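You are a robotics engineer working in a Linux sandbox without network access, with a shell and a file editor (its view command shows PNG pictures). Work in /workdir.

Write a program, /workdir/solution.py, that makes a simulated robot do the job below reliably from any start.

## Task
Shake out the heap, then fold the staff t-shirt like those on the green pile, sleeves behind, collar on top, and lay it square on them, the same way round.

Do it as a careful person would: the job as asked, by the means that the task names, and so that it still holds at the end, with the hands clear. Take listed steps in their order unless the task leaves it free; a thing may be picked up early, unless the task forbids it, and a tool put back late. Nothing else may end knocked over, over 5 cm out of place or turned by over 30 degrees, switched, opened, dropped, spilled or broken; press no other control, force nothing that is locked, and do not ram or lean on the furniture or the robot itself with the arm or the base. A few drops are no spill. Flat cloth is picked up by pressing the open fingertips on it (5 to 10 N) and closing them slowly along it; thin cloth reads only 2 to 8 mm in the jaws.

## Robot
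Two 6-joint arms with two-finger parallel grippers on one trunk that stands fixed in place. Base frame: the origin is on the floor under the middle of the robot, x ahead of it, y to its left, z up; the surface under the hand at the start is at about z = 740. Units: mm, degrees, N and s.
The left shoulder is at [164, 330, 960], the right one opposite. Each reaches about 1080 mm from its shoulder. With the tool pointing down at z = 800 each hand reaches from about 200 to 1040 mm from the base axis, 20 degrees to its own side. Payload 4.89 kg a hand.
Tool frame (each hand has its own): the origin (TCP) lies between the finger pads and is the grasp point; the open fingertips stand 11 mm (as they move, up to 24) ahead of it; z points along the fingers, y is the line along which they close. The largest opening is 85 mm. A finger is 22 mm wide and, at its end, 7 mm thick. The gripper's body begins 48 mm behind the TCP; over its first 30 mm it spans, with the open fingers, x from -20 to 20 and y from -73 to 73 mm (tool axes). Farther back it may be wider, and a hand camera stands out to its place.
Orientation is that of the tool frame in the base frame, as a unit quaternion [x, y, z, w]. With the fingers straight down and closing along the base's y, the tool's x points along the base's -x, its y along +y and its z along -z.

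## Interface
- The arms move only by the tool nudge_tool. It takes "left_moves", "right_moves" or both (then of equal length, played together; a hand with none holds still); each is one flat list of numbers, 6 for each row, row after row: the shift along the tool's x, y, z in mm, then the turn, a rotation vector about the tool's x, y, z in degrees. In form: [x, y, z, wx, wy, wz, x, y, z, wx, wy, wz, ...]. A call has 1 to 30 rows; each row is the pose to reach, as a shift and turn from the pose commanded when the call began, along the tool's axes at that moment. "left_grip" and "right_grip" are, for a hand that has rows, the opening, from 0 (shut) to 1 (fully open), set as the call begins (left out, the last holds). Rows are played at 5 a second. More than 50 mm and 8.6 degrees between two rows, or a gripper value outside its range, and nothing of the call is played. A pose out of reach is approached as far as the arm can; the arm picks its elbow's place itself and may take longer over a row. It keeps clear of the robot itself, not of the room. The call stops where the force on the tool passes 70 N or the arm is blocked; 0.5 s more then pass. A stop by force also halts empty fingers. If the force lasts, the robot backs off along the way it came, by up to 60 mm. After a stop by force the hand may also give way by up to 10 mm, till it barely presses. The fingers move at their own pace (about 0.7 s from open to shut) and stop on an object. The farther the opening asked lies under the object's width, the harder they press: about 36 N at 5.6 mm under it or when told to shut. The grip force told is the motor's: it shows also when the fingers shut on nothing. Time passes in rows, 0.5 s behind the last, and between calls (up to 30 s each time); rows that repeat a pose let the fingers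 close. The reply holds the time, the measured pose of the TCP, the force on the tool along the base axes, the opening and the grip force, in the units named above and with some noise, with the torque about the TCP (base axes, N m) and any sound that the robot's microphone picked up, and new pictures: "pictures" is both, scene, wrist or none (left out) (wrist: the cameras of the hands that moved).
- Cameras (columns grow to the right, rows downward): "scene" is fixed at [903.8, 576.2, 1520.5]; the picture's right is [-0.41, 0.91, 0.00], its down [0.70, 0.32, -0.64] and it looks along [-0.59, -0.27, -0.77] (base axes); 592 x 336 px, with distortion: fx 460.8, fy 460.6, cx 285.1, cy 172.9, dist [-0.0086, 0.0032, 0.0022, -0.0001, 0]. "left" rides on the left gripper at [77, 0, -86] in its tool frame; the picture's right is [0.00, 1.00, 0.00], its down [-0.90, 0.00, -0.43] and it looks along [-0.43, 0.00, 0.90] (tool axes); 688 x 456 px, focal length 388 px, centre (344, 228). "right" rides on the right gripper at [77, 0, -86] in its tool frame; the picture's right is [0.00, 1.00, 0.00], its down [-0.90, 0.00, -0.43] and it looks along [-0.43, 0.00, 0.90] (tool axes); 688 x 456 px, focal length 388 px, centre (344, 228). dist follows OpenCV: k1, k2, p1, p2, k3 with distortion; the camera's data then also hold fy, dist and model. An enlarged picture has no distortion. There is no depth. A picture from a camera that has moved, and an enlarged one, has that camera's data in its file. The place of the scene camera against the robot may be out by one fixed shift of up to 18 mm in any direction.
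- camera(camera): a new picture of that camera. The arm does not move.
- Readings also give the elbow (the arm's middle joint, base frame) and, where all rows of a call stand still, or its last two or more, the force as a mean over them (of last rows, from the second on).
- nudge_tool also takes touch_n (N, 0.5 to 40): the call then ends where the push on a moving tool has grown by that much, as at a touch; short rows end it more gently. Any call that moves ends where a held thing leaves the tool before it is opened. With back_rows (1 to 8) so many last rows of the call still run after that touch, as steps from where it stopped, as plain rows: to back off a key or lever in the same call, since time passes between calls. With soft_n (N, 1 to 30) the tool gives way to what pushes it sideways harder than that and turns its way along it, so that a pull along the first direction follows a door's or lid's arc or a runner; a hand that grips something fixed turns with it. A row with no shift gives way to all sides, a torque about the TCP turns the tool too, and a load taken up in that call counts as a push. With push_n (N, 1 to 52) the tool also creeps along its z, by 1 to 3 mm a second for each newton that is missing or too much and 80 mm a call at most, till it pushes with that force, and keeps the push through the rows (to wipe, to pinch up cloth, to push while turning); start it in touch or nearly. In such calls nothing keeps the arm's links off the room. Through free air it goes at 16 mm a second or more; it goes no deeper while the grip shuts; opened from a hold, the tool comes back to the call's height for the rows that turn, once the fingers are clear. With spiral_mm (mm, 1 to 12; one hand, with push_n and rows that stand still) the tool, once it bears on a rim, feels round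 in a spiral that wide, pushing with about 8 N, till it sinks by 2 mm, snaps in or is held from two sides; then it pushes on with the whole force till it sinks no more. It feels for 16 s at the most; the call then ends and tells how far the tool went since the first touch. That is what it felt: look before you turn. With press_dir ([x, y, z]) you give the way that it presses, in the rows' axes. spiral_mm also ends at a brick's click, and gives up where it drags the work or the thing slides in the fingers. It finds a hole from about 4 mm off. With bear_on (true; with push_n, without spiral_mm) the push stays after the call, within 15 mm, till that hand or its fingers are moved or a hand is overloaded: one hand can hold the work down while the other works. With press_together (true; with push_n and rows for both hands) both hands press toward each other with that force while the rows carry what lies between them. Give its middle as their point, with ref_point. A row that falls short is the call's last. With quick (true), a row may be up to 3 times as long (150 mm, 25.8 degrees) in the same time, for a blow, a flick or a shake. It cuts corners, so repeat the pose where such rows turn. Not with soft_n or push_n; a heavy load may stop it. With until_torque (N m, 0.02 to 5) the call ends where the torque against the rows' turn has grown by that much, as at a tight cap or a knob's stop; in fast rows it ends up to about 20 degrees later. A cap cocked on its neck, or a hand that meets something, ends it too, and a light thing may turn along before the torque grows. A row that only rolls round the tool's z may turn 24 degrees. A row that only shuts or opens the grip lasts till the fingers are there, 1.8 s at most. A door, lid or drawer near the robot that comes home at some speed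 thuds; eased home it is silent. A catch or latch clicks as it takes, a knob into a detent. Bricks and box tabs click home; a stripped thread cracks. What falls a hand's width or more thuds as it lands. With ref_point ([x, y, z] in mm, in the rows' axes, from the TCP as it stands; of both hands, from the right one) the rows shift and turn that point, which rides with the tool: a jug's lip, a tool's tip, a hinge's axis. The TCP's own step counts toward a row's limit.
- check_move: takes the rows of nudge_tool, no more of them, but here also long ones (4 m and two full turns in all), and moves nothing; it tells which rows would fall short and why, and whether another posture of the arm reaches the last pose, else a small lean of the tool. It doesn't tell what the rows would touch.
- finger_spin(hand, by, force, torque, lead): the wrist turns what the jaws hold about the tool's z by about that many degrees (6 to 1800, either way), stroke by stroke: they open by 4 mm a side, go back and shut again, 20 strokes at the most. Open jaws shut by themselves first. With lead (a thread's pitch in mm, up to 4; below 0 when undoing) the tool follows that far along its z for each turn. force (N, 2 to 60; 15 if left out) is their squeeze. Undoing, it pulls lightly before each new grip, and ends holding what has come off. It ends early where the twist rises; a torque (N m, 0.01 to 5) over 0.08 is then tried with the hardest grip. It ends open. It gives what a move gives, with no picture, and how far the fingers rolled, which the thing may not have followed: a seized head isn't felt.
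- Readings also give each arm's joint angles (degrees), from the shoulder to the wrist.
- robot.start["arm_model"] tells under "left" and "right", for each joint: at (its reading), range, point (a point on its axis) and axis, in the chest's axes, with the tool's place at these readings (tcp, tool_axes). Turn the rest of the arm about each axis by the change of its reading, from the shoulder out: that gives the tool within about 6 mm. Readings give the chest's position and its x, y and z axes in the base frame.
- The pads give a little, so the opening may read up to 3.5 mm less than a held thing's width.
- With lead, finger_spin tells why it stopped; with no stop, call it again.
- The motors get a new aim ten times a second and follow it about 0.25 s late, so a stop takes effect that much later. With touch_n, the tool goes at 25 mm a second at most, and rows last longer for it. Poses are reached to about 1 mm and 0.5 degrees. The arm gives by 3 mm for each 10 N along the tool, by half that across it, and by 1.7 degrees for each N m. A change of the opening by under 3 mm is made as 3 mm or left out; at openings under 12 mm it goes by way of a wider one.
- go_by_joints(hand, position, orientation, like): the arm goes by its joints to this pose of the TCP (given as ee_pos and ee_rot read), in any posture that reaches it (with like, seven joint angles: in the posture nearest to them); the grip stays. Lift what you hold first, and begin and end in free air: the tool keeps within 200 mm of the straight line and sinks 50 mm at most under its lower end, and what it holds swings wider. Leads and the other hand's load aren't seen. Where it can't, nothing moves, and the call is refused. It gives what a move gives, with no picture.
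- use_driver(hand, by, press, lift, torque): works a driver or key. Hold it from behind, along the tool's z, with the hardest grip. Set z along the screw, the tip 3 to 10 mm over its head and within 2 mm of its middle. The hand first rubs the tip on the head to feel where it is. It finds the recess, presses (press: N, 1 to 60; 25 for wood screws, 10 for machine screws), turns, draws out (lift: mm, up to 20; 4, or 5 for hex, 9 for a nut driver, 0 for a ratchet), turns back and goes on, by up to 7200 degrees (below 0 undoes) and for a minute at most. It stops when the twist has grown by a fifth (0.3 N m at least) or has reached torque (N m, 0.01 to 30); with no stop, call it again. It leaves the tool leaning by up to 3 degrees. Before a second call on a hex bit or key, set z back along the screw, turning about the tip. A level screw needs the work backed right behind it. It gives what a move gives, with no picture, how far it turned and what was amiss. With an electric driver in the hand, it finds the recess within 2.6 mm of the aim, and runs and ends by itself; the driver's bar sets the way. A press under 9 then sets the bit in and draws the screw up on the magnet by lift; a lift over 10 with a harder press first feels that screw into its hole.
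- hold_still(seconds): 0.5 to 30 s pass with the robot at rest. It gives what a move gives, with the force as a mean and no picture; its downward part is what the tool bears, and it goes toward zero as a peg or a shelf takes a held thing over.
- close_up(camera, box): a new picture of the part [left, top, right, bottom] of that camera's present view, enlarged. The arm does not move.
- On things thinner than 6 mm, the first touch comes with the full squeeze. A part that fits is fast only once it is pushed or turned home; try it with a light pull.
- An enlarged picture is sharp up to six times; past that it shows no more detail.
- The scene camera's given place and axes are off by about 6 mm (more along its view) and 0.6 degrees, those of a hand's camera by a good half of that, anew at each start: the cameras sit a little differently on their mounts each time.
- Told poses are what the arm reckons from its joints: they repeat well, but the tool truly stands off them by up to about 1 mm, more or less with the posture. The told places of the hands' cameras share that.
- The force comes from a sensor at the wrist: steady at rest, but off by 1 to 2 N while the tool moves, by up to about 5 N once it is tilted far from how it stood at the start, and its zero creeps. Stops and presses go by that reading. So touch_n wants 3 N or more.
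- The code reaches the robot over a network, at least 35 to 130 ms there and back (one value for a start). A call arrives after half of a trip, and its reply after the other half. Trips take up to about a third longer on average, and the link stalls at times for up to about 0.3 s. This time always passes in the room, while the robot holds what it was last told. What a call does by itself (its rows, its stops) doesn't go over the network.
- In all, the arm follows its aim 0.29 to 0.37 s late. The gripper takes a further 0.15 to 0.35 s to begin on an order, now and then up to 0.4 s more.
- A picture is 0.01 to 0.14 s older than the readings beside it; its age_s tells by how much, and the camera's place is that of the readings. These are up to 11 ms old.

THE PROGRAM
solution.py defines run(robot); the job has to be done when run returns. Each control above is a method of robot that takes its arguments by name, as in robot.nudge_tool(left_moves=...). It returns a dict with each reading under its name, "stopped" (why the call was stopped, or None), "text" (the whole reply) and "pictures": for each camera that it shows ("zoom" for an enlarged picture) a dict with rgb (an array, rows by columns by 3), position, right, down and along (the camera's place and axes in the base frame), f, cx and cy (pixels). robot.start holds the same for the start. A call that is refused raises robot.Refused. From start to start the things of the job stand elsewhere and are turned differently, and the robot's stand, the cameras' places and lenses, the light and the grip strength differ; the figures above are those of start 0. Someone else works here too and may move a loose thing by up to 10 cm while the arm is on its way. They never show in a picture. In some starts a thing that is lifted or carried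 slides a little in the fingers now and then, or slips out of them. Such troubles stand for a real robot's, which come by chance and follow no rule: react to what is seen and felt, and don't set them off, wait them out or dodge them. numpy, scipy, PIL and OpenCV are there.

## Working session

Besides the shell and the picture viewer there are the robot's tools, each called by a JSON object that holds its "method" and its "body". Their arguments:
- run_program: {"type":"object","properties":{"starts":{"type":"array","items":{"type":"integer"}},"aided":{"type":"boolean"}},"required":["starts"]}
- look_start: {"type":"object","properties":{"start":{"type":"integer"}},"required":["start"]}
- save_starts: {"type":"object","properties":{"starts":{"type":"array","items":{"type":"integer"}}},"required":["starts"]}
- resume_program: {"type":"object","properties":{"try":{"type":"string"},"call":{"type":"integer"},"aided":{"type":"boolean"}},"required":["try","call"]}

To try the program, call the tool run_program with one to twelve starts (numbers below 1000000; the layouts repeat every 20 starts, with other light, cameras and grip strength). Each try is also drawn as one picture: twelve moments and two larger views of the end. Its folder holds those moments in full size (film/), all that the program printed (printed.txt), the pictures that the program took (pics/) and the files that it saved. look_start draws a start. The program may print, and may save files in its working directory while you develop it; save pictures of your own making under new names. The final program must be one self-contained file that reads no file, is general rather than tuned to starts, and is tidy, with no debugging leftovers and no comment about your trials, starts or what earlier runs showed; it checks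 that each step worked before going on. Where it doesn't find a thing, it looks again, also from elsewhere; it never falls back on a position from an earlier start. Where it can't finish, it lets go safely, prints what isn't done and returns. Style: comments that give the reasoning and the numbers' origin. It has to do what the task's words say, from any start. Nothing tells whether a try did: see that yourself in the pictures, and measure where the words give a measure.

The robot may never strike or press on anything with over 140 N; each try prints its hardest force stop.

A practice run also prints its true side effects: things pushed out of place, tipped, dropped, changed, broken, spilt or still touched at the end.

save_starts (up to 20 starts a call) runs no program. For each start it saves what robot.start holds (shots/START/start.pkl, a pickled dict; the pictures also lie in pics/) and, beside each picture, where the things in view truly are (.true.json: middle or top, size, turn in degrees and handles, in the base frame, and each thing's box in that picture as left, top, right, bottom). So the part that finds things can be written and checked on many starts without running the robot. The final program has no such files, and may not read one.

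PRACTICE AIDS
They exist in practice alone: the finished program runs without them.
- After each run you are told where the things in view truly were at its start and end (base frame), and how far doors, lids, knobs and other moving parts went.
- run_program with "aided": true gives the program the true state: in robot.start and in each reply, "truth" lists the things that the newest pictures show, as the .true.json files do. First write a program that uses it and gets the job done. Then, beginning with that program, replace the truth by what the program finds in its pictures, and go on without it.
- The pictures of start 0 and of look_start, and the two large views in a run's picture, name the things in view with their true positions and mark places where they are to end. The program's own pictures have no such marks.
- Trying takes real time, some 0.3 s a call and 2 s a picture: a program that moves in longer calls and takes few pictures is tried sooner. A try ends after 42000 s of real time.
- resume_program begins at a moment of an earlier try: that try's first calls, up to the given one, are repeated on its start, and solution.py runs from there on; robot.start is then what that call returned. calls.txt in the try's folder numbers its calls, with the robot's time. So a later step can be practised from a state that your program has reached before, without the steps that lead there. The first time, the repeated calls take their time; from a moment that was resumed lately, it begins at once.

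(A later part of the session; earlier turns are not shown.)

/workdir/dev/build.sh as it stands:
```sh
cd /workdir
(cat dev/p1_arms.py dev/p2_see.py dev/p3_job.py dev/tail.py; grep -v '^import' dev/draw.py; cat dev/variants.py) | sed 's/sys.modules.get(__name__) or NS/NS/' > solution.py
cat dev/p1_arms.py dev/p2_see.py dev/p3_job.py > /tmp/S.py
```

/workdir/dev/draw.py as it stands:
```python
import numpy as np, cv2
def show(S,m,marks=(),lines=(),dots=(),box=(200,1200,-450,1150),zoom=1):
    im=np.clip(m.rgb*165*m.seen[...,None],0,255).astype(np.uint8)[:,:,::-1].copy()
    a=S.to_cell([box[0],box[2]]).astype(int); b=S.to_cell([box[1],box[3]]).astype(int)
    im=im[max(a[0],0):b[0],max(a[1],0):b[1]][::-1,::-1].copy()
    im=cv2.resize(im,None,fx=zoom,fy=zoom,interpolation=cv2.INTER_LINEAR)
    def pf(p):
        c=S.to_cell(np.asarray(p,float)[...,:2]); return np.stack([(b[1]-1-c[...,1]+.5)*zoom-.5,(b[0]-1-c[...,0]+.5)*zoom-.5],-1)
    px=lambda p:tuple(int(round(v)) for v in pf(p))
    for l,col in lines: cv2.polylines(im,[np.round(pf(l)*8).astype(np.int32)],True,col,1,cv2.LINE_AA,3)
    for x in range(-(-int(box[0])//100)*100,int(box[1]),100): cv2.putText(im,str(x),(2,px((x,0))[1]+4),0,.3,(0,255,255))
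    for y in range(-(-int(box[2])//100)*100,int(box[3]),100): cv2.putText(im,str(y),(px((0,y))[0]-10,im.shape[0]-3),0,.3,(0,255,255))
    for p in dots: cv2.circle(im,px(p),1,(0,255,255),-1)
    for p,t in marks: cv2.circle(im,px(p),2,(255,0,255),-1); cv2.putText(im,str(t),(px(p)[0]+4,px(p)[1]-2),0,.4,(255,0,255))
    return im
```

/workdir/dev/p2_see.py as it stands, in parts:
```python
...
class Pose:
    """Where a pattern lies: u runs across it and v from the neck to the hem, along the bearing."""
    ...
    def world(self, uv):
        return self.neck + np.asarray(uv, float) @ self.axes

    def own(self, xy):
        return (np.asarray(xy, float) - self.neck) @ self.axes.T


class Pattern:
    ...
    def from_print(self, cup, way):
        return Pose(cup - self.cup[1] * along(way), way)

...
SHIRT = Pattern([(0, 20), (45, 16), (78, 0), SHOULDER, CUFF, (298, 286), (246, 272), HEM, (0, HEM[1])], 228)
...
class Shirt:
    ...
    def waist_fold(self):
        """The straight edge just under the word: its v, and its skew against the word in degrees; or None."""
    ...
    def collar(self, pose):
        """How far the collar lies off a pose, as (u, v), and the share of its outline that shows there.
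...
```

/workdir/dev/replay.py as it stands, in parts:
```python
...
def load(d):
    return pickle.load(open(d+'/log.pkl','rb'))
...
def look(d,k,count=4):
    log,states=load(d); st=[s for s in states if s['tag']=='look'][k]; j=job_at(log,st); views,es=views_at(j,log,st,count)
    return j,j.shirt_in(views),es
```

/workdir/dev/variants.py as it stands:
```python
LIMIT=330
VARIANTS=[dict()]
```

View /workdir/runs/023_start119/film.png

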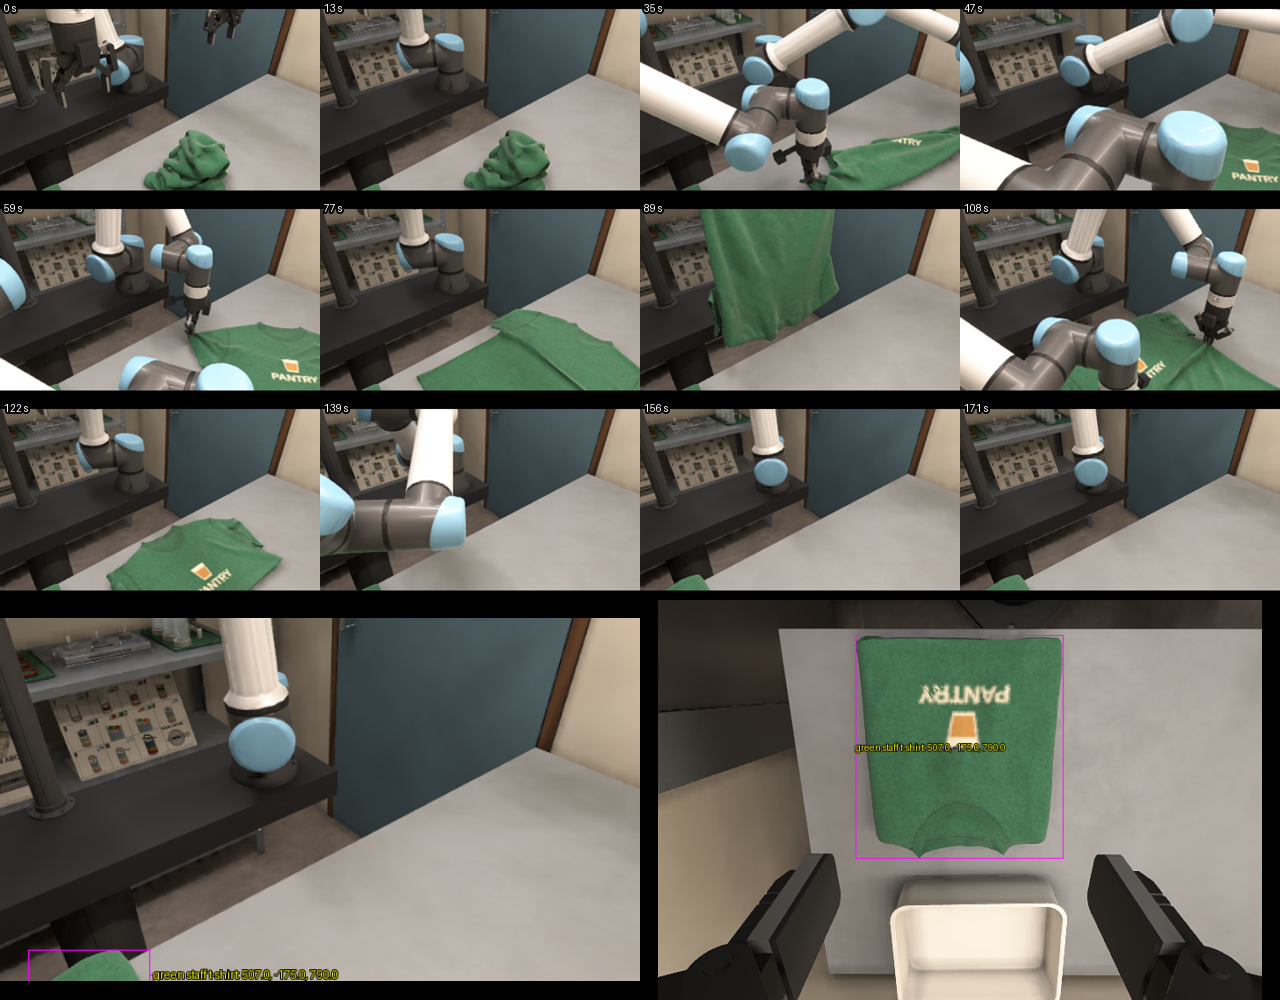

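```bash
cd /workdir; cat dev/x.py | tail -45; cat runs/023_start119/log.txt | cut -c1-220; cat dev/mont.py
```

```text
def peek(job,tag):
    if not job.spy.truth and 'Fake' in str(type(robot)): return
    job.arms.picture('right'); t=job.spy.truth; job.say(f"{tag}: top {t['top_z']} centre {t['centre']} corners {t['corners']}")
def pat(job,spots,z,opening=0,dwell=2):
    ways=[]; yaw=job.pile.way-90; yaw=wrap(yaw,180)
    def o(uv,h,**p): return dict(right=(at(job.pile.world(uv),job.top+h),yaw,(0,0)),**p)
    job.arms.move(dict(o(spots[0],120),left=job.parked('left')),grip={'right':opening})
    for uv in spots:
        job.arms.move(o(uv,75,speed=300),o(uv,z+15,speed=150),o(uv,z,speed=50),o(uv,z,rows=dwell))
        job.arms.move(o(uv,75,speed=200))
    job.arms.move(dict(right=(at(job.pile.world((0,MIDDLE))+(-50,0),1230),0,(-8,0))),grip={'right':85})
def lay(name='st119'):
    job=restore(robot,name); job.steps=['fold_hem_under']; neck,way,collar,fold=job.st['packet']
    try:
        job.cup_goal=np.array([0,228+MIDDLE-183]); job.lay_on_pile(*job.plan_lay(Pose(np.array(neck)-(4,0),way),fold+3)); job.say(str(job.flaws())); peek(job,'laid')
        s=1 if job.pile.axes[0][1]<0 else -1
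        pat(job,[(s*122,332)],13); peek(job,'corner')
        pat(job,[(s*128,270),(s*70,338),(s*130,340)],9,opening=30); peek(job,'three')
    finally: job.save()
  order 1 fault 0 upright 0 end [56, 56, 56, 56] off [0, 0]
[1 pinch 16] t=126.5 real=43 l:[440, 192, 760] L0 F[0.7, 0.6, 0.1] w85.2 r:[687, 190, 758] L0 F[0.5, -0.2, 2.0] w85.2
[2 pinch 6] t=131.2 real=229 l:[440, 192, 769] L0 F[0.6, 2.7, 8.4] w7.6 r:[688, 190, 768] L0 F[-0.4, -0.7, 6.9] w7.2
[3 pinch 1] t=132.1 real=269 l:[441, 193, 786] L0 F[0.7, 0.5, -0.7] w7.2 r:[686, 193, 784] L0 F[1.4, 0.7, -0.1] w6.8
[4 lay_on_pile 30] t=138.9 real=566 l:[615, -335, 1070] L56 F[-3.8, 3.0, 1.1] w6.8 r:[367, -334, 1073] L56 F[-0.8, 0.0, -2.3] w6.4
[5 lay_on_pile 13] t=142.2 real=672 l:[614, -43, 807] L56 F[-3.0, 2.5, 2.6] w6.8 r:[366, -44, 808] L56 F[-2.0, 0.1, -0.6] w6.4
[8 lay_on_pile 9] t=144.8 real=731 l:[614, 7, 886] L56 F[-3.1, 2.8, 1.2] w20.0 r:[365, 5, 889] L56 F[-1.7, 0.7, -2.3] w20.4
[9 look_from 11] t=147.8 real=736 l:[480, 226, 1254] L8 F[0.3, 0.2, -0.4] w85.2 r:[480, -172, 1255] L8 F[0.6, 0.1, 0.2] w85.2
   truth {'centre': [507.0, -175.0, 790.0], 'corners': [[674.0, -321.0, 787.0], [670.0, -30.0, 799.0], [353.0, -29.0, 799.0], [348.0, -323.0, 811.0]], 'top_z': 827.0, 'own_corners': [[652.0, -132.0, 780.0], [644.0, -237.
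  final: u -154..150 v -174..186 beyond 14 shift [1. 8.] turn -0.6
  []
  laid: top 827.0 centre [507.0, -175.0, 790.0] corners [[674.0, -321.0, 787.0], [670.0, -30.0, 799.0], [353.0, -29.0, 799.0], [348.0, -323.0, 811.0]]
[14 pat 5] t=150.8 real=746 l:[410, 720, 1244] L0 F[0.7, 0.4, -0.3] w85.2 r:[366, -294, 923] L0 F[0.6, 0.9, -0.5] w0.0
[15 pat 7] t=152.8 real=778 l:[410, 720, 1244] L0 F[0.3, 0.3, -0.3] w85.2 r:[366, -295, 816] L0 F[0.2, 0.1, 2.1] w0.0
[16 pat 2] t=154.8 real=806 l:[410, 720, 1244] L0 F[0.8, 0.3, -0.3] w85.2 r:[367, -294, 877] L0 F[-0.1, -0.2, 0.3] w0.0
[17 pat 5] t=156.5 real=810 l:[410, 719, 1244] L0 F[0.2, 0.1, 0.0] w85.2 r:[479, -172, 1254] L8 F[0.5, -0.9, -0.9] w84.8
  corner: top 813.0 centre [507.0, -175.0, 790.0] corners [[674.0, -321.0, 787.0], [670.0, -30.0, 799.0], [353.0, -28.0, 799.0], [350.0, -328.0, 799.0]]
[19 pat 5] t=159.8 real=822 l:[410, 721, 1244] L0 F[0.5, 0.0, -0.2] w85.2 r:[428, -300, 923] L0 F[0.8, -0.1, -0.1] w29.6
[20 pat 7] t=161.8 real=860 l:[410, 721, 1244] L0 F[0.4, 0.2, 0.0] w85.2 r:[429, -300, 813] L0 F[0.8, 0.5, 3.3] w30.0
[21 pat 2] t=162.9 real=885 l:[410, 721, 1244] L0 F[0.3, 0.3, 0.1] w85.2 r:[429, -300, 878] L0 F[0.0, -0.4, -1.0] w29.6
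[22 pat 8] t=165.2 real=916 l:[410, 721, 1244] L0 F[0.3, 0.2, -0.3] w85.2 r:[361, -242, 812] L0 F[0.3, 0.0, 0.5] w29.6
[23 pat 2] t=166.3 real=987 l:[410, 721, 1243] L0 F[0.3, -0.2, -0.2] w85.2 r:[360, -242, 878] L0 F[1.3, -0.3, -0.4] w29.6
[24 pat 8] t=168.6 real=1076 l:[409, 721, 1243] L0 F[0.5, -0.2, 0.0] w85.2 r:[358, -302, 813] L0 F[0.7, -0.5, 5.2] w29.6
[25 pat 2] t=169.7 real=1118 l:[410, 721, 1243] L0 F[0.6, 0.8, 0.0] w85.2 r:[358, -302, 878] L0 F[1.0, 0.1, -0.4] w29.6
[26 pat 5] t=171.3 real=1124 l:[409, 721, 1244] L0 F[0.3, 0.3, -0.2] w85.2 r:[480, -172, 1253] L8 F[0.4, 0.0, -0.9] w85.2
  three: top 811.0 centre [507.0, -175.0, 790.0] corners [[674.0, -321.0, 787.0], [670.0, -30.0, 799.0], [353.0, -28.0, 799.0], [351.0, -329.0, 797.0]]
import cv2, numpy as np, sys
def montage(ims, cols, w=None, labels=None):
    out=[]
    if w is None: w=ims[0].shape[1]
    h=max(int(round(i.shape[0]*w/i.shape[1])) for i in ims)
    for k,i in enumerate(ims):
        if i.ndim==2: i=cv2.cvtColor(i,cv2.COLOR_GRAY2BGR)
        r=cv2.resize(i,(w,int(round(i.shape[0]*w/i.shape[1]))),interpolation=cv2.INTER_AREA)
        c=np.zeros((h,w,3),np.uint8); c[:r.shape[0]]=r
        if labels: cv2.putText(c,str(labels[k]),(3,14),0,0.5,(0,255,255),1,cv2.LINE_AA)
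        out.append(c)
    while len(out)%cols: out.append(np.zeros_like(out[0]))
    return np.vstack([np.hstack(out[i:i+cols]) for i in range(0,len(out),cols)])
if __name__=='__main__':
    o,cols,w=sys.argv[1],int(sys.argv[2]),int(sys.argv[3])
    fs=sys.argv[4:]
    cv2.imwrite(o,montage([cv2.imread(f) for f in fs],cols,w,[f[-28:] for f in fs]))
```

```bash
cd /workdir; python -c "
import cv2,numpy as np
ims=[cv2.imread('runs/023_start119/pics/%s_right.png'%k) for k in (118,120,126,136)]
cv2.imwrite('/tmp/m.png',np.vstack([np.hstack(ims[:2]),np.hstack(ims[2:])]))"
```

```text
(no output)
```

View /tmp/m.png

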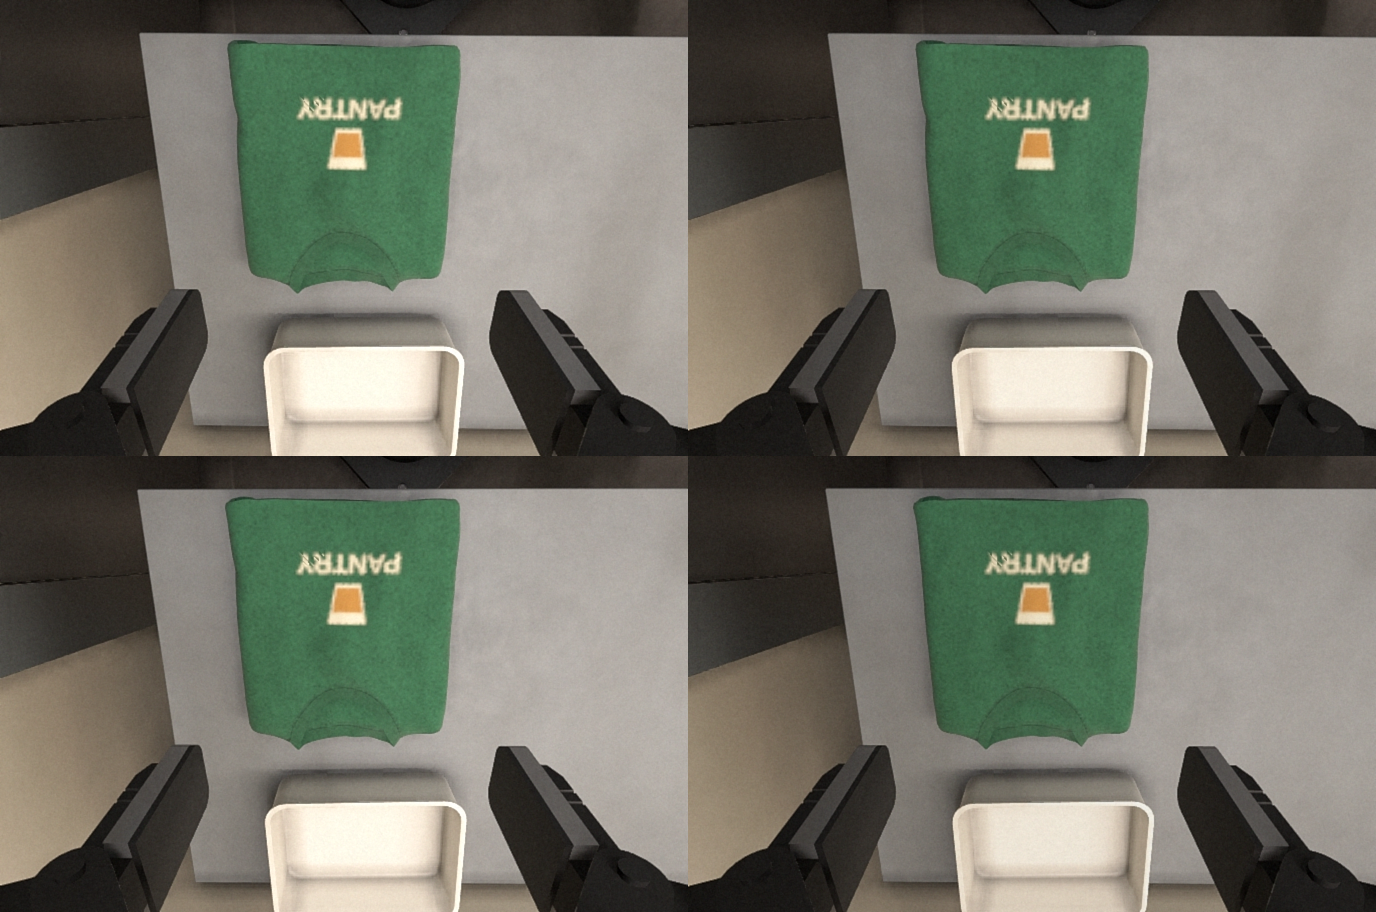

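```bash
cd /workdir; cat dev/replay.py; cat dev/world.py; cat dev/sheet.py
```

```text
"""rebuild Job and Shirt of the k-th 'look' of a log.pkl (with the present code in /tmp/S.py)"""
import pickle, sys, numpy as np, cv2
sys.path[:0]=['/tmp','/workdir/dev']
import S
from draw import show
class R:
    start=pickle.load(open('/workdir/shots/0/start.pkl','rb'))
def pic(e): return dict(e[3],rgb=cv2.imdecode(e[4],1))
def load(d):
    return pickle.load(open(d+'/log.pkl','rb'))
def job_at(log,st):
    j=S.Job(R); j.edge=st['edge']; j.top=st['top']; j.pile=S.Pose(*st['pile']); j.turns=st['turns']; j.steps=list(st['steps']); j.arms.now=st['now']
    for h in S.HANDS:
        e=[e for e in log if e[1]==h][0]
        if hasattr(j,'whites'): j.whites[h]=S.View(pic(e)).white
    j.tub=np.array(st['tub']) if np.ndim(st['tub']) else np.array([st['edge']+430,st['tub']]); j.set_solids(); j.left_off=st['now']['left'][0][:2]
    return j
def views_at(j,log,st,count):
    es=[e for e in log if e[2]<=st['n'] and e[0]==''][-count:]
    return [S.View(pic(e),j.turns[e[1]],*([j.whites[e[1]]] if hasattr(j,'whites') else [])) for e in es],es
def look(d,k,count=4):
    log,states=load(d); st=[s for s in states if s['tag']=='look'][k]; j=job_at(log,st); views,es=views_at(j,log,st,count)
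    return j,j.shirt_in(views),es
"""geometric stand-in: renders a pattern folded along the held line; checks reach, joint 6, gap"""
import pickle, numpy as np, sys, os, json, glob, cv2, importlib.util, time
from scipy.spatial.transform import Rotation as Rot
sys.path[:0]=['/workdir/dev','/tmp']
import S
from core import gap, extension, heading, wrap, HANDS
X0={0:370,1:420,2:370,3:370,4:320,5:370,6:470,7:270,8:370,9:320,10:370,11:320,12:370,13:470,14:370,15:270,16:370,17:370,18:420,19:320}
TUB={0:17,1:66,2:63,4:17,5:-61,6:44,7:11,9:-6,12:-50,14:-91,15:24,18:9}
GREEN=(62,128,86)
def texture(poly,cupv,front):
    im=np.zeros((800,800,4),np.uint8); cv2.fillPoly(im,[np.round(poly+[400,50]).astype(np.int32)],GREEN+(255,))
    if front:
        c=int(cupv+50); cv2.rectangle(im,(373,c-33),(427,c+24),(240,235,220,255),-1); cv2.rectangle(im,(384,c-15),(416,c+15),(230,170,100,255),-1)
        for u in range(330,470,12): cv2.rectangle(im,(u,c+37),(u+7,c+63),(240,235,220,255),-1)
    return im
TEX={f:texture(S.SHIRT.corners,228,f) for f in (0,1)}; PTEX=texture(S.PILE.corners,229,1)
class World:
    class Refused(Exception): pass
    def __init__(s,start,seed=0):
        s.rng=np.random.default_rng(seed*100+start)
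        s.start=pickle.load(open(f'/workdir/shots/{start}/start.pkl','rb')); s.r=dict(s.start); s.r['stopped']=None; s.r['text']=''
        T=[t for f in glob.glob(f'/workdir/shots/{start}/pics/*.true.json') for t in json.load(open(f))['things']]
        t=max([t for t in T if 'folded' in t['name']],key=lambda t:t['centre'][2]); way=t['yaw']-90
        s.pile=S.Pose(np.array(t['centre'][:2])-170*S.along(way),way); s.x0=X0[start]; s.tub=t['centre'][1]+143+TUB.get(start,30)
        c=np.array([t for t in T if 'staff' in t['name']][0]['centre'][:2])
        s.blob=(np.array([c+(100+25*(k%2))*S.along(45*k) for k in range(8)]),None); s.layers=[]; s.held={}; s.final=None
        s.err={h:(Rot.from_rotvec(s.rng.normal(0,.2,3),degrees=True),s.rng.normal(0,2,3)) for h in HANDS}; s.warn=[]; s.maxlean=0
    def tip(s,h): return np.array(s.r[h+'_ee_pos'])+Rot.from_quat(s.r[h+'_ee_rot']).apply([0,0,24])
    def material(s,p):
        if s.blob is not None:
            if s.blob[1] is not None and np.linalg.norm(p-s.blob[1][0])<70: return s.blob[1][1],s.rng.choice([-1,1])
            return [np.array(q,float) for q in ((0,300),(100,500),(-345,165),(70,15),(225,648))][s.rng.integers(5)],1
        for A,b,cut in s.layers[::-1]:
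            uv=np.linalg.solve(A,p-b)
            if cv2.pointPolygonTest(S.SHIRT.corners.astype(np.float32),tuple(map(float,uv)),True)>-8 and (uv-cut[0])@cut[1]>=-18: return uv,-np.sign(np.linalg.det(A))*-1
        return None
    def far(s,uv):
        C=[np.array(q,float) for q in ((345,165),(-345,165),(225,648),(-225,648))]; return max(C,key=lambda c:np.linalg.norm(c-uv))
    def nudge_tool(s,**k):
        r=dict(s.r); n=0; P={h:[(np.array(r[h+'_ee_pos']),Rot.from_quat(r[h+'_ee_rot']))]*30 for h in HANDS}; r['stopped']=None
        opening=[h for h in s.held if k.get(h+'_grip',0)>0]
        if len(opening)==2:
            L,R=s.tip('left'),s.tip('right'); (a,f),(b,_)=s.held['left'],s.held['right']
            if L[2]>785 and R[1]<s.pile.neck[1]+200 and L[1]<s.pile.neck[1]+200: s.final=(L,R,a,b)
            d=S.unit((L-R)[:2]); e=S.unit(a-b); nw=np.array([-d[1],d[0]]); nm=np.array([-e[1],e[0]])*f
            mid=(L+R)[:2]/2-12*nw; mm=(a+b)/2; s.layers=[]; s.blob=None
            for sg in (-1,1):
                A=np.outer(d,e)+np.outer(nw,nm*sg); s.layers.append((A,mid-A@mm,(mm,nm*sg)))
            if s.final: s.layers=[]
        for h in opening: s.held.pop(h)
        for h in HANDS:
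            if h+'_moves' not in k: continue
            M=np.reshape(k[h+'_moves'],(-1,6)); n=len(M); assert 1<=n<=30
            if k.get('touch_n') and not s.held:
                z=s.tip(h)[2]; i=[i for i,m in enumerate(M) if z-m[2]<=779]
                if i: n=i[0]+1; M=M[:n]; r['stopped']='touch'
            elif k.get('touch_n'):
                want=np.linalg.norm(s.held['left'][0]-s.held['right'][0])+8; now=np.linalg.norm(np.subtract(s.r['left_ee_pos'],s.r['right_ee_pos']))
                step=2*np.linalg.norm(M[0,:3]); n=int(np.clip((want-now)/step,1,n)); M=M[:n]; r['stopped']='touch'
            if k.get('push_n'):
                z=Rot.from_quat(r[h+'_ee_rot']).apply([0,0,1]); r[h+'_ee_pos']=list(r[h+'_ee_pos']+z*(s.tip(h)[2]-743)/-z[2]); s.r=dict(s.r,**{h+'_ee_pos':r[h+'_ee_pos']}); r['t']+=1.4
            if k.get(h+'_grip',1)==0 and h not in s.held and s.tip(h)[2]<760:
                m=s.material(s.tip(h)[:2])
                if m is not None: s.held[h]=m
                if s.tip(h)[2]>750: s.warn.append(f'HIGH {s.tip(h)}')
            p0=np.array(r[h+'_ee_pos']); R0=Rot.from_quat(r[h+'_ee_rot']); pp,RR=p0,R0; f=3 if k.get('quick') else 1
            for i,m in enumerate(M):
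                p=p0+R0.apply(m[:3]); R=R0*Rot.from_rotvec(m[3:],degrees=True); w=[]
                if np.linalg.norm(p-pp)>50*f or np.degrees((RR.inv()*R).magnitude())>8.6*f: w.append('ROW TOO LONG')
                if extension(h,p,R)>812: w.append(f'REACH {extension(h,p,R):.0f}')
                y=R.apply([0,1,0]); q6=wrap(np.degrees(np.arctan2(y[1],y[0]))-90-heading(h,p-242*R.apply([0,0,1])))
                if abs(q6)>175: w.append(f'Q6 {q6:.0f}')
                if w: s.warn.append(f'{w} {h} {np.round(p)} t{r["t"]:.0f}')
                pp,RR=p,R; P[h][i]=(p,R)
            r[h+'_ee_pos']=list(pp); r[h+'_ee_rot']=list(RR.as_quat())
            if h+'_grip' in k: r[h+'_grip_width']=3. if h in s.held else 85*k[h+'_grip']
        g=[gap(P['left'][i],P['right'][i]) for i in range(n)]
        if min(g)<22: s.warn.append(f'GAP {min(g):.0f} row {np.argmin(g)}/{n} t{r["t"]:.0f}')
        r['t']+=n/5+.6; s.r=r
        if list(s.held)==['left'] and s.tip('left')[2]<820 and s.tip('left')[1]>s.pile.neck[1]+850 and 'right_moves' in k and n>6 and 'right_grip' not in k:
            uv=s.held['left'][0]; c=s.far(uv); L=np.linalg.norm(c-uv)-30; e=s.tip('left')[:2]; d=-S.along(70); w=S.along(160)
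            s.blob=(np.array([e,e+d*L*.6+w*80,e+d*(L+22),e+d*L*.6-w*80]),(e+d*L,c)); s.layers=[]
        return r
    def camera(s,camera):
        if camera=='scene': return dict(s.r,pictures={camera:s.start['pictures'][camera]})
        p=np.array(s.r[camera+'_ee_pos']); R=Rot.from_quat(s.r[camera+'_ee_rot']); ax=np.array([[0,1,0],[-.9,0,-.43],[-.43,0,.9]]); ax=ax/np.linalg.norm(ax,axis=1,keepdims=True)
        told=dict(position=p+R.apply([77,0,-86]),right=R.apply(ax[0]),down=R.apply(ax[1]),along=R.apply(ax[2]),f=388.,cx=344.,cy=228.)
        E,dp=s.err[camera]; C=p+R.apply(np.array([77,0,-86])+dp); M=np.array([[388,0,344],[0,388,228],[0,0,1]])@(R*E).apply(ax)
        im=np.full((456,688,3),60,np.uint8)
        def paste(tex,A,b,z):
            H=M@np.column_stack([[*A[:,0],0],[*A[:,1],0],S.at(b,z)-C]); w=cv2.warpPerspective(tex,H,(688,456)); a=w[...,3:]/255.
            im[:]=(im*(1-a)+w[...,:3]).clip(0,255)
        def poly(P,z,col):
            lo=P.min(0)-4; t=np.zeros(tuple((np.ptp(P,axis=0)[::-1]/2+6).astype(int))+(4,),np.uint8); cv2.fillPoly(t,[np.round((P-lo)/2).astype(np.int32)],col+(255,)); paste(t,2*np.eye(2),lo,z)
        box=lambda a,b,c,d:np.array([(a,c),(b,c),(b,d),(a,d)],float)
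        poly(box(s.x0,s.x0+700,-500,1200),740,(165,165,165)); poly(box(s.x0+430,s.x0+660,s.tub-300,s.tub),840,(235,228,215))
        if s.blob is not None: poly(s.blob[0],745,GREEN)
        A=s.pile.axes.T; paste(PTEX,A,s.pile.neck-A@[400,50],778)
        for A,b,cut in s.layers:
            t=TEX[int(np.linalg.det(A)>0)].copy(); U,V=np.meshgrid(np.arange(800)-400,np.arange(800)-50); t[(U-cut[0][0])*cut[1][0]+(V-cut[0][1])*cut[1][1]<0]=0
            t[A[0,0]*U+A[0,1]*V+b[0]<s.x0-6]=0
            paste(t,A,b-A@[400,50],798 if s.final else 745)
        return dict(s.r,pictures={camera:dict(told,rgb=im)})
if __name__=='__main__':
    seed=int(sys.argv[1])
    for st in map(int,sys.argv[2:]):
        d=f'/tmp/fk/start{st}'; os.makedirs(d,exist_ok=True); os.chdir(d); [os.remove(f) for f in glob.glob('v*.png')]
        spec=importlib.util.spec_from_file_location('solution','/workdir/solution.py'); m=importlib.util.module_from_spec(spec); spec.loader.exec_module(m); m.LIMIT=400
        w=World(st,seed); t=time.time(); so=sys.stdout; sys.stdout=open('printed.txt','w'); m.run(w); sys.stdout.close(); sys.stdout=so
        out=open('printed.txt').read().split('\n')
        print('==',st,f't={w.r["t"]:.0f} cpu={time.time()-t:.0f}',[l.replace('done: ','') for l in out if l and not l.startswith(('look','{','turns','waist','packet','final','order'))])
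        for x in w.warn[:3]: print('   ',x)
import cv2,glob,numpy as np,sys
ims=[]
for a in sys.argv[2:]:
    st,_,ks=a.partition(':')
    fs=sorted(glob.glob(f'/workdir/runs/{sys.argv[1]}_start{st}/v*_look.png')+glob.glob(f'/workdir/runs/{sys.argv[1]}_start{st}/v*_final.png'))
    for k in (map(int,ks.split(',')) if ks else range(1,len(fs))):
        im=cv2.resize(cv2.imread(fs[k]),(490,285),interpolation=cv2.INTER_AREA); cv2.putText(im,f'{st}:{k}',(25,14),0,.5,(0,255,255)); ims.append(im)
while len(ims)%4: ims.append(0*ims[0])
cv2.imwrite('/tmp/m.png',np.vstack([np.hstack(ims[i:i+4]) for i in range(0,len(ims),4)]))
```

```bash
cd /workdir; sh dev/build.sh; cat > /tmp/pk.py <<'EOF'
import sys,glob; sys.path[:0]=['/workdir/dev','/tmp']
from replay import *
for d in sorted(glob.glob('/workdir/runs/022_start*'))+sorted(glob.glob('/workdir/runs/014_start*')):
    try: log,states=load(d)
    except Exception: continue
    looks=[s for s in states if s['tag']=='look']
    for k,st in enumerate(looks):
        if 'fold_hem_under' not in st['steps'][-1:]: continue
        try: j,sh,es=look(d,k,4 if '022' in d else 4)
        except Exception as e: print(d,k,'err',e); continue
        if sh is None or not sh.face_up: print(d[-12:],k,'no print'); continue
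        fold=sh.waist_fold()
        if not fold: print(d[-12:],k,'no fold'); continue
        pose=S.SHIRT.from_print(sh.printed.world(S.SHIRT.cup),sh.printed.way+fold[1])
        u,v=pose.own(sh.rim).T; ends=u[np.abs(v-fold[0]+25)<15]; mid=(ends.min()+ends.max())/2
        c=sh.collar(S.Pose(pose.world((mid,0)),pose.way))
        t=[t for e in es for t in (e[5] or []) if 'staff' in t['name']]
        neck=pose.own(t[-1]['neck'][:2]).round() if t else None
        print(d[-12:],k,'fold %.0f skew %.1f ends %.0f %.0f mid %.0f'%(*fold,ends.min(),ends.max(),mid),'collar',c and (c[0]+(mid,0),round(c[1],2)),'true neck',neck, 'hem',t and pose.own(np.array(t[-1]['own_corners'])[:2,:2]).round().tolist())
EOF
python /tmp/pk.py
```

```text
022_start202 7 fold 334 skew -1.9 ends -229 236 mid 3 collar (array([-26.54927721, -16.        ]), np.float64(0.31)) true neck [11. 38.] hem [[236.0, -10.0], [-236.0, 6.0]]
022_start204 4 fold 344 skew -1.8 ends -236 243 mid 3 collar (array([  9.46946409, -16.        ]), np.float64(0.69)) true neck [7. 8.] hem [[248.0, 4.0], [-241.0, 11.0]]
022_start205 3 fold 347 skew 0.0 ends -240 246 mid 3 collar (array([-18.81983452,  -2.        ]), np.float64(0.78)) true neck [-14.  16.] hem [[258.0, 33.0], [-229.0, 17.0]]
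022_start207 5 fold 344 skew -0.2 ends -268 221 mid -23 collar (array([-11.42083747,  -2.        ]), np.float64(0.59)) true neck [-40.  15.] hem [[208.0, 23.0], [-235.0, 28.0]]
022_start211 5 fold 345 skew 0.9 ends -233 257 mid 12 collar (array([-8.34856444, -6.        ]), np.float64(0.61)) true neck [13. 21.] hem [[246.0, 23.0], [-213.0, 14.0]]
022_start212 6 fold 342 skew 0.9 ends -237 253 mid 8 collar (array([ 8.01765009, -6.        ]), np.float64(0.69)) true neck [ 9. 16.] hem [[243.0, 13.0], [-217.0, 16.0]]
022_start214 5 fold 348 skew 1.4 ends -229 257 mid 14 collar (array([-1.63100545, -4.        ]), np.float64(0.74)) true neck [ 6. 14.] hem [[249.0, 25.0], [-214.0, 27.0]]
022_start218 5 fold 349 skew -2.2 ends -273 201 mid -36 collar (array([-15.78612428,   0.        ]), np.float64(0.64)) true neck [-44.  13.] hem [[184.0, 27.0], [-245.0, 26.0]]
014_start108 5 fold 358 skew -0.1 ends -234 242 mid 4 collar (array([ 15.8263962, -16.       ]), np.float64(0.52)) true neck [-3. -1.] hem [[252.0, 50.0], [-235.0, 51.0]]
014_start119 4 fold 360 skew 0.4 ends -241 243 mid 1 collar (array([-10.58567763,  -6.        ]), np.float64(0.74)) true neck [-5.  8.] hem [[245.0, 47.0], [-231.0, 49.0]]
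```

```bash
cd /workdir; grep -n "FOLDED_LENGTH\|FOLDED_HALF" dev/p3_job_b2.py dev/p3_job_b1.py | head -30; grep -n "def waist_poses" -A22 dev/p3_job_b2.py; grep -n "def waist_poses" -A22 dev/p3_job_b1.py;  python - <<'EOF'
import json,glob
for f in glob.glob('/workdir/shots/3/pics/*.true.json'):
    for t in json.load(open(f))['things']: print(f[-25:],t)
EOF
```

```text
dev/p3_job_b2.py:5:FOLDED_LENGTH, FOLDED_HALF = 360.0, 140.0
dev/p3_job_b2.py:371:        v = FOLDED_LENGTH - 8       # the collar's points and the fold's bend add that much
dev/p3_job_b2.py:393:        self.say("packet: fold %.0f, skew %.1f, waviness %.1f, covers %.2f, collar %d" % (*fold, shirt.covers(FOLDED_HALF + 50, 80, 320), shirt.found((-200, -20), (200, 70))))
dev/p3_job_b2.py:394:        if abs(fold[0] + 5 - FOLDED_LENGTH) > 17 or abs(fold[1]) > 5 or shirt.covers(FOLDED_HALF + 50, 80, 320) < 0.98:
dev/p3_job_b2.py:404:        places = pose.world([(side * (FOLDED_HALF + 5), v) for v in rows])  # 5: half of the fold's bend
dev/p3_job_b2.py:406:        centre = self.pile.world((side * FOLDED_HALF, MIDDLE + rows.mean() - (fold - 5) / 2))
dev/p3_job_b2.py:458:        beyond = (np.abs(own) - (FOLDED_HALF, FOLDED_LENGTH / 2)).max()
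dev/p3_job_b2.py:459:        shift, turn = self.pile.own(prints[0][0]) - (0, MIDDLE - FOLDED_LENGTH / 2 + 5 + SHIRT.cup[1]), wrap(prints[0][1] - self.pile.way)
dev/p3_job_b1.py:5:FOLDED_LENGTH, FOLDED_HALF = 358.0, 140.0
dev/p3_job_b1.py:319:        v = FOLDED_LENGTH + 4       # the fold's bend takes up that much
dev/p3_job_b1.py:343:        collar = own[np.abs(own[:, 0]) < FOLDED_HALF, 1].min()
dev/p3_job_b1.py:345:        if abs(fold[0] - collar - FOLDED_LENGTH) > 22 or abs(fold[1]) > 5 or shirt.covers(FOLDED_HALF + 60, 80, 320) < 0.98:
dev/p3_job_b1.py:355:        places = pose.world([(side * (FOLDED_HALF + 7), v) for v in rows])  # 7: half of the fold's bend
dev/p3_job_b1.py:357:        centre = self.pile.world((side * FOLDED_HALF, 171 + rows.mean() - (collar + fold) / 2))
366:    def waist_poses(self, shirt):
367-        """Poses for the two ends of the row where the shirt is to be folded across, if it lies fit for
368-        that. The word runs along the knit, so it tells that row even where the cloth lies sheared."""
369-        if not shirt.face_up or shirt.covers(130, 200, 570, shirt.printed) < 0.98:
370-            return None
371-        v = FOLDED_LENGTH - 8       # the collar's points and the fold's bend add that much
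372-        widths = [shirt.width(side, v) for side in (-1, 1)]
373-        self.say("waist: widths %s" % widths)
374-        # A side that is tucked in by under 48 mm ends up behind the side fold.
375-        if min(widths) < HEM[0] - 48 or sum(widths) > 2 * HEM[0] + 40:
376-            return None
377-        grips = [[(shirt.printed.world((side * (width - 17), v)), shirt.printed.way)] for side, width in zip((-1, 1), widths)]
378-        return self.pair_poses(*grips, slack=0)
379-
380-    def fold_hem_under(self, poses):
381-        """Hung by the waist and drawn over the edge, the shirt lands on its own lower half."""
382-        self.pinch(poses, HANDS, TUNE["waist"])
383-        end = self.right_end(375, min(130, CROSSING - self.side), PINCH_REACH + 15, later=(-35, 81))
384-        self.hang(end[1], 380, stretch=5, slack=2 * (HEM[0] - 17) - self.held_line()[1])
385-        self.drag(end, 90, 10)
386-
387-    def packet(self, shirt):
388-        """The pose of a shirt with its hem folded under and the v of that fold, if the fold is good."""
/pics/000_scene.true.json {'name': 'green staff t-shirt', 'centre': [607.0, 362.0, 784.0], 'corners': [[716.0, 291.0, 750.0], [670.0, 438.0, 801.0], [516.0, 433.0, 743.0], [541.0, 217.0, 747.0]], 'top_z': 884.0, 'own_corners': [[513.0, 354.0, 744.0], [618.0, 381.0, 742.0], [527.0, 237.0, 752.0], [538.0, 422.0, 741.0]], 'lies_open': 0.12, 'neck': [716.0, 331.0, 745.0], 'box': [180, 221, 284, 301]}
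/pics/000_scene.true.json {'name': 'folded green t-shirt', 'centre': [585.0, -94.0, 769.0], 'size': [286.0, 372.0, 20.0], 'yaw': -89.0, 'tilt': 0, 'foot_top_z': [760.0, 779.0], 'box': [100, 128, 238, 206]}
/pics/000_scene.true.json {'name': 'folded green t-shirt', 'centre': [591.0, -102.0, 749.0], 'size': [286.0, 372.0, 20.0], 'yaw': -91.0, 'tilt': 0, 'foot_top_z': [736.0, 762.0], 'box': [103, 167, 239, 209]}
/pics/000_right.true.json {'name': 'green staff t-shirt', 'centre': [607.0, 362.0, 784.0], 'corners': [[716.0, 291.0, 750.0], [670.0, 438.0, 801.0], [516.0, 433.0, 743.0], [541.0, 217.0, 747.0]], 'top_z': 884.0, 'own_corners': [[513.0, 354.0, 744.0], [618.0, 381.0, 742.0], [527.0, 237.0, 752.0], [538.0, 422.0, 741.0]], 'lies_open': 0.12, 'neck': [716.0, 331.0, 745.0], 'box': [471, 161, 688, 371]}
/pics/000_right.true.json {'name': 'folded green t-shirt', 'centre': [585.0, -94.0, 769.0], 'size': [286.0, 372.0, 20.0], 'yaw': -89.0, 'tilt': 0, 'foot_top_z': [760.0, 779.0], 'box': [0, 51, 322, 351]}
/pics/000_right.true.json {'name': 'folded green t-shirt', 'centre': [591.0, -102.0, 749.0], 'size': [286.0, 372.0, 20.0], 'yaw': -91.0, 'tilt': 0, 'foot_top_z': [736.0, 762.0], 'box': [14, 44, 308, 128]}
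3/pics/000_left.true.json {'name': 'green staff t-shirt', 'centre': [607.0, 362.0, 784.0], 'corners': [[716.0, 291.0, 750.0], [670.0, 438.0, 801.0], [516.0, 433.0, 743.0], [541.0, 217.0, 747.0]], 'top_z': 884.0, 'own_corners': [[513.0, 354.0, 744.0], [618.0, 381.0, 742.0], [527.0, 237.0, 752.0], [538.0, 422.0, 741.0]], 'lies_open': 0.12, 'neck': [716.0, 331.0, 745.0], 'box': [110, 221, 302, 402]}
3/pics/000_left.true.json {'name': 'folded green t-shirt', 'centre': [585.0, -94.0, 769.0], 'size': [286.0, 372.0, 20.0], 'yaw': -89.0, 'tilt': 0, 'foot_top_z': [760.0, 779.0], 'box': [0, 320, 17, 369]}
3/pics/000_left.true.json {'name': 'folded green t-shirt', 'centre': [591.0, -102.0, 749.0], 'size': [286.0, 372.0, 20.0], 'yaw': -91.0, 'tilt': 0, 'foot_top_z': [736.0, 762.0], 'box': [0, 301, 20, 358]}
```

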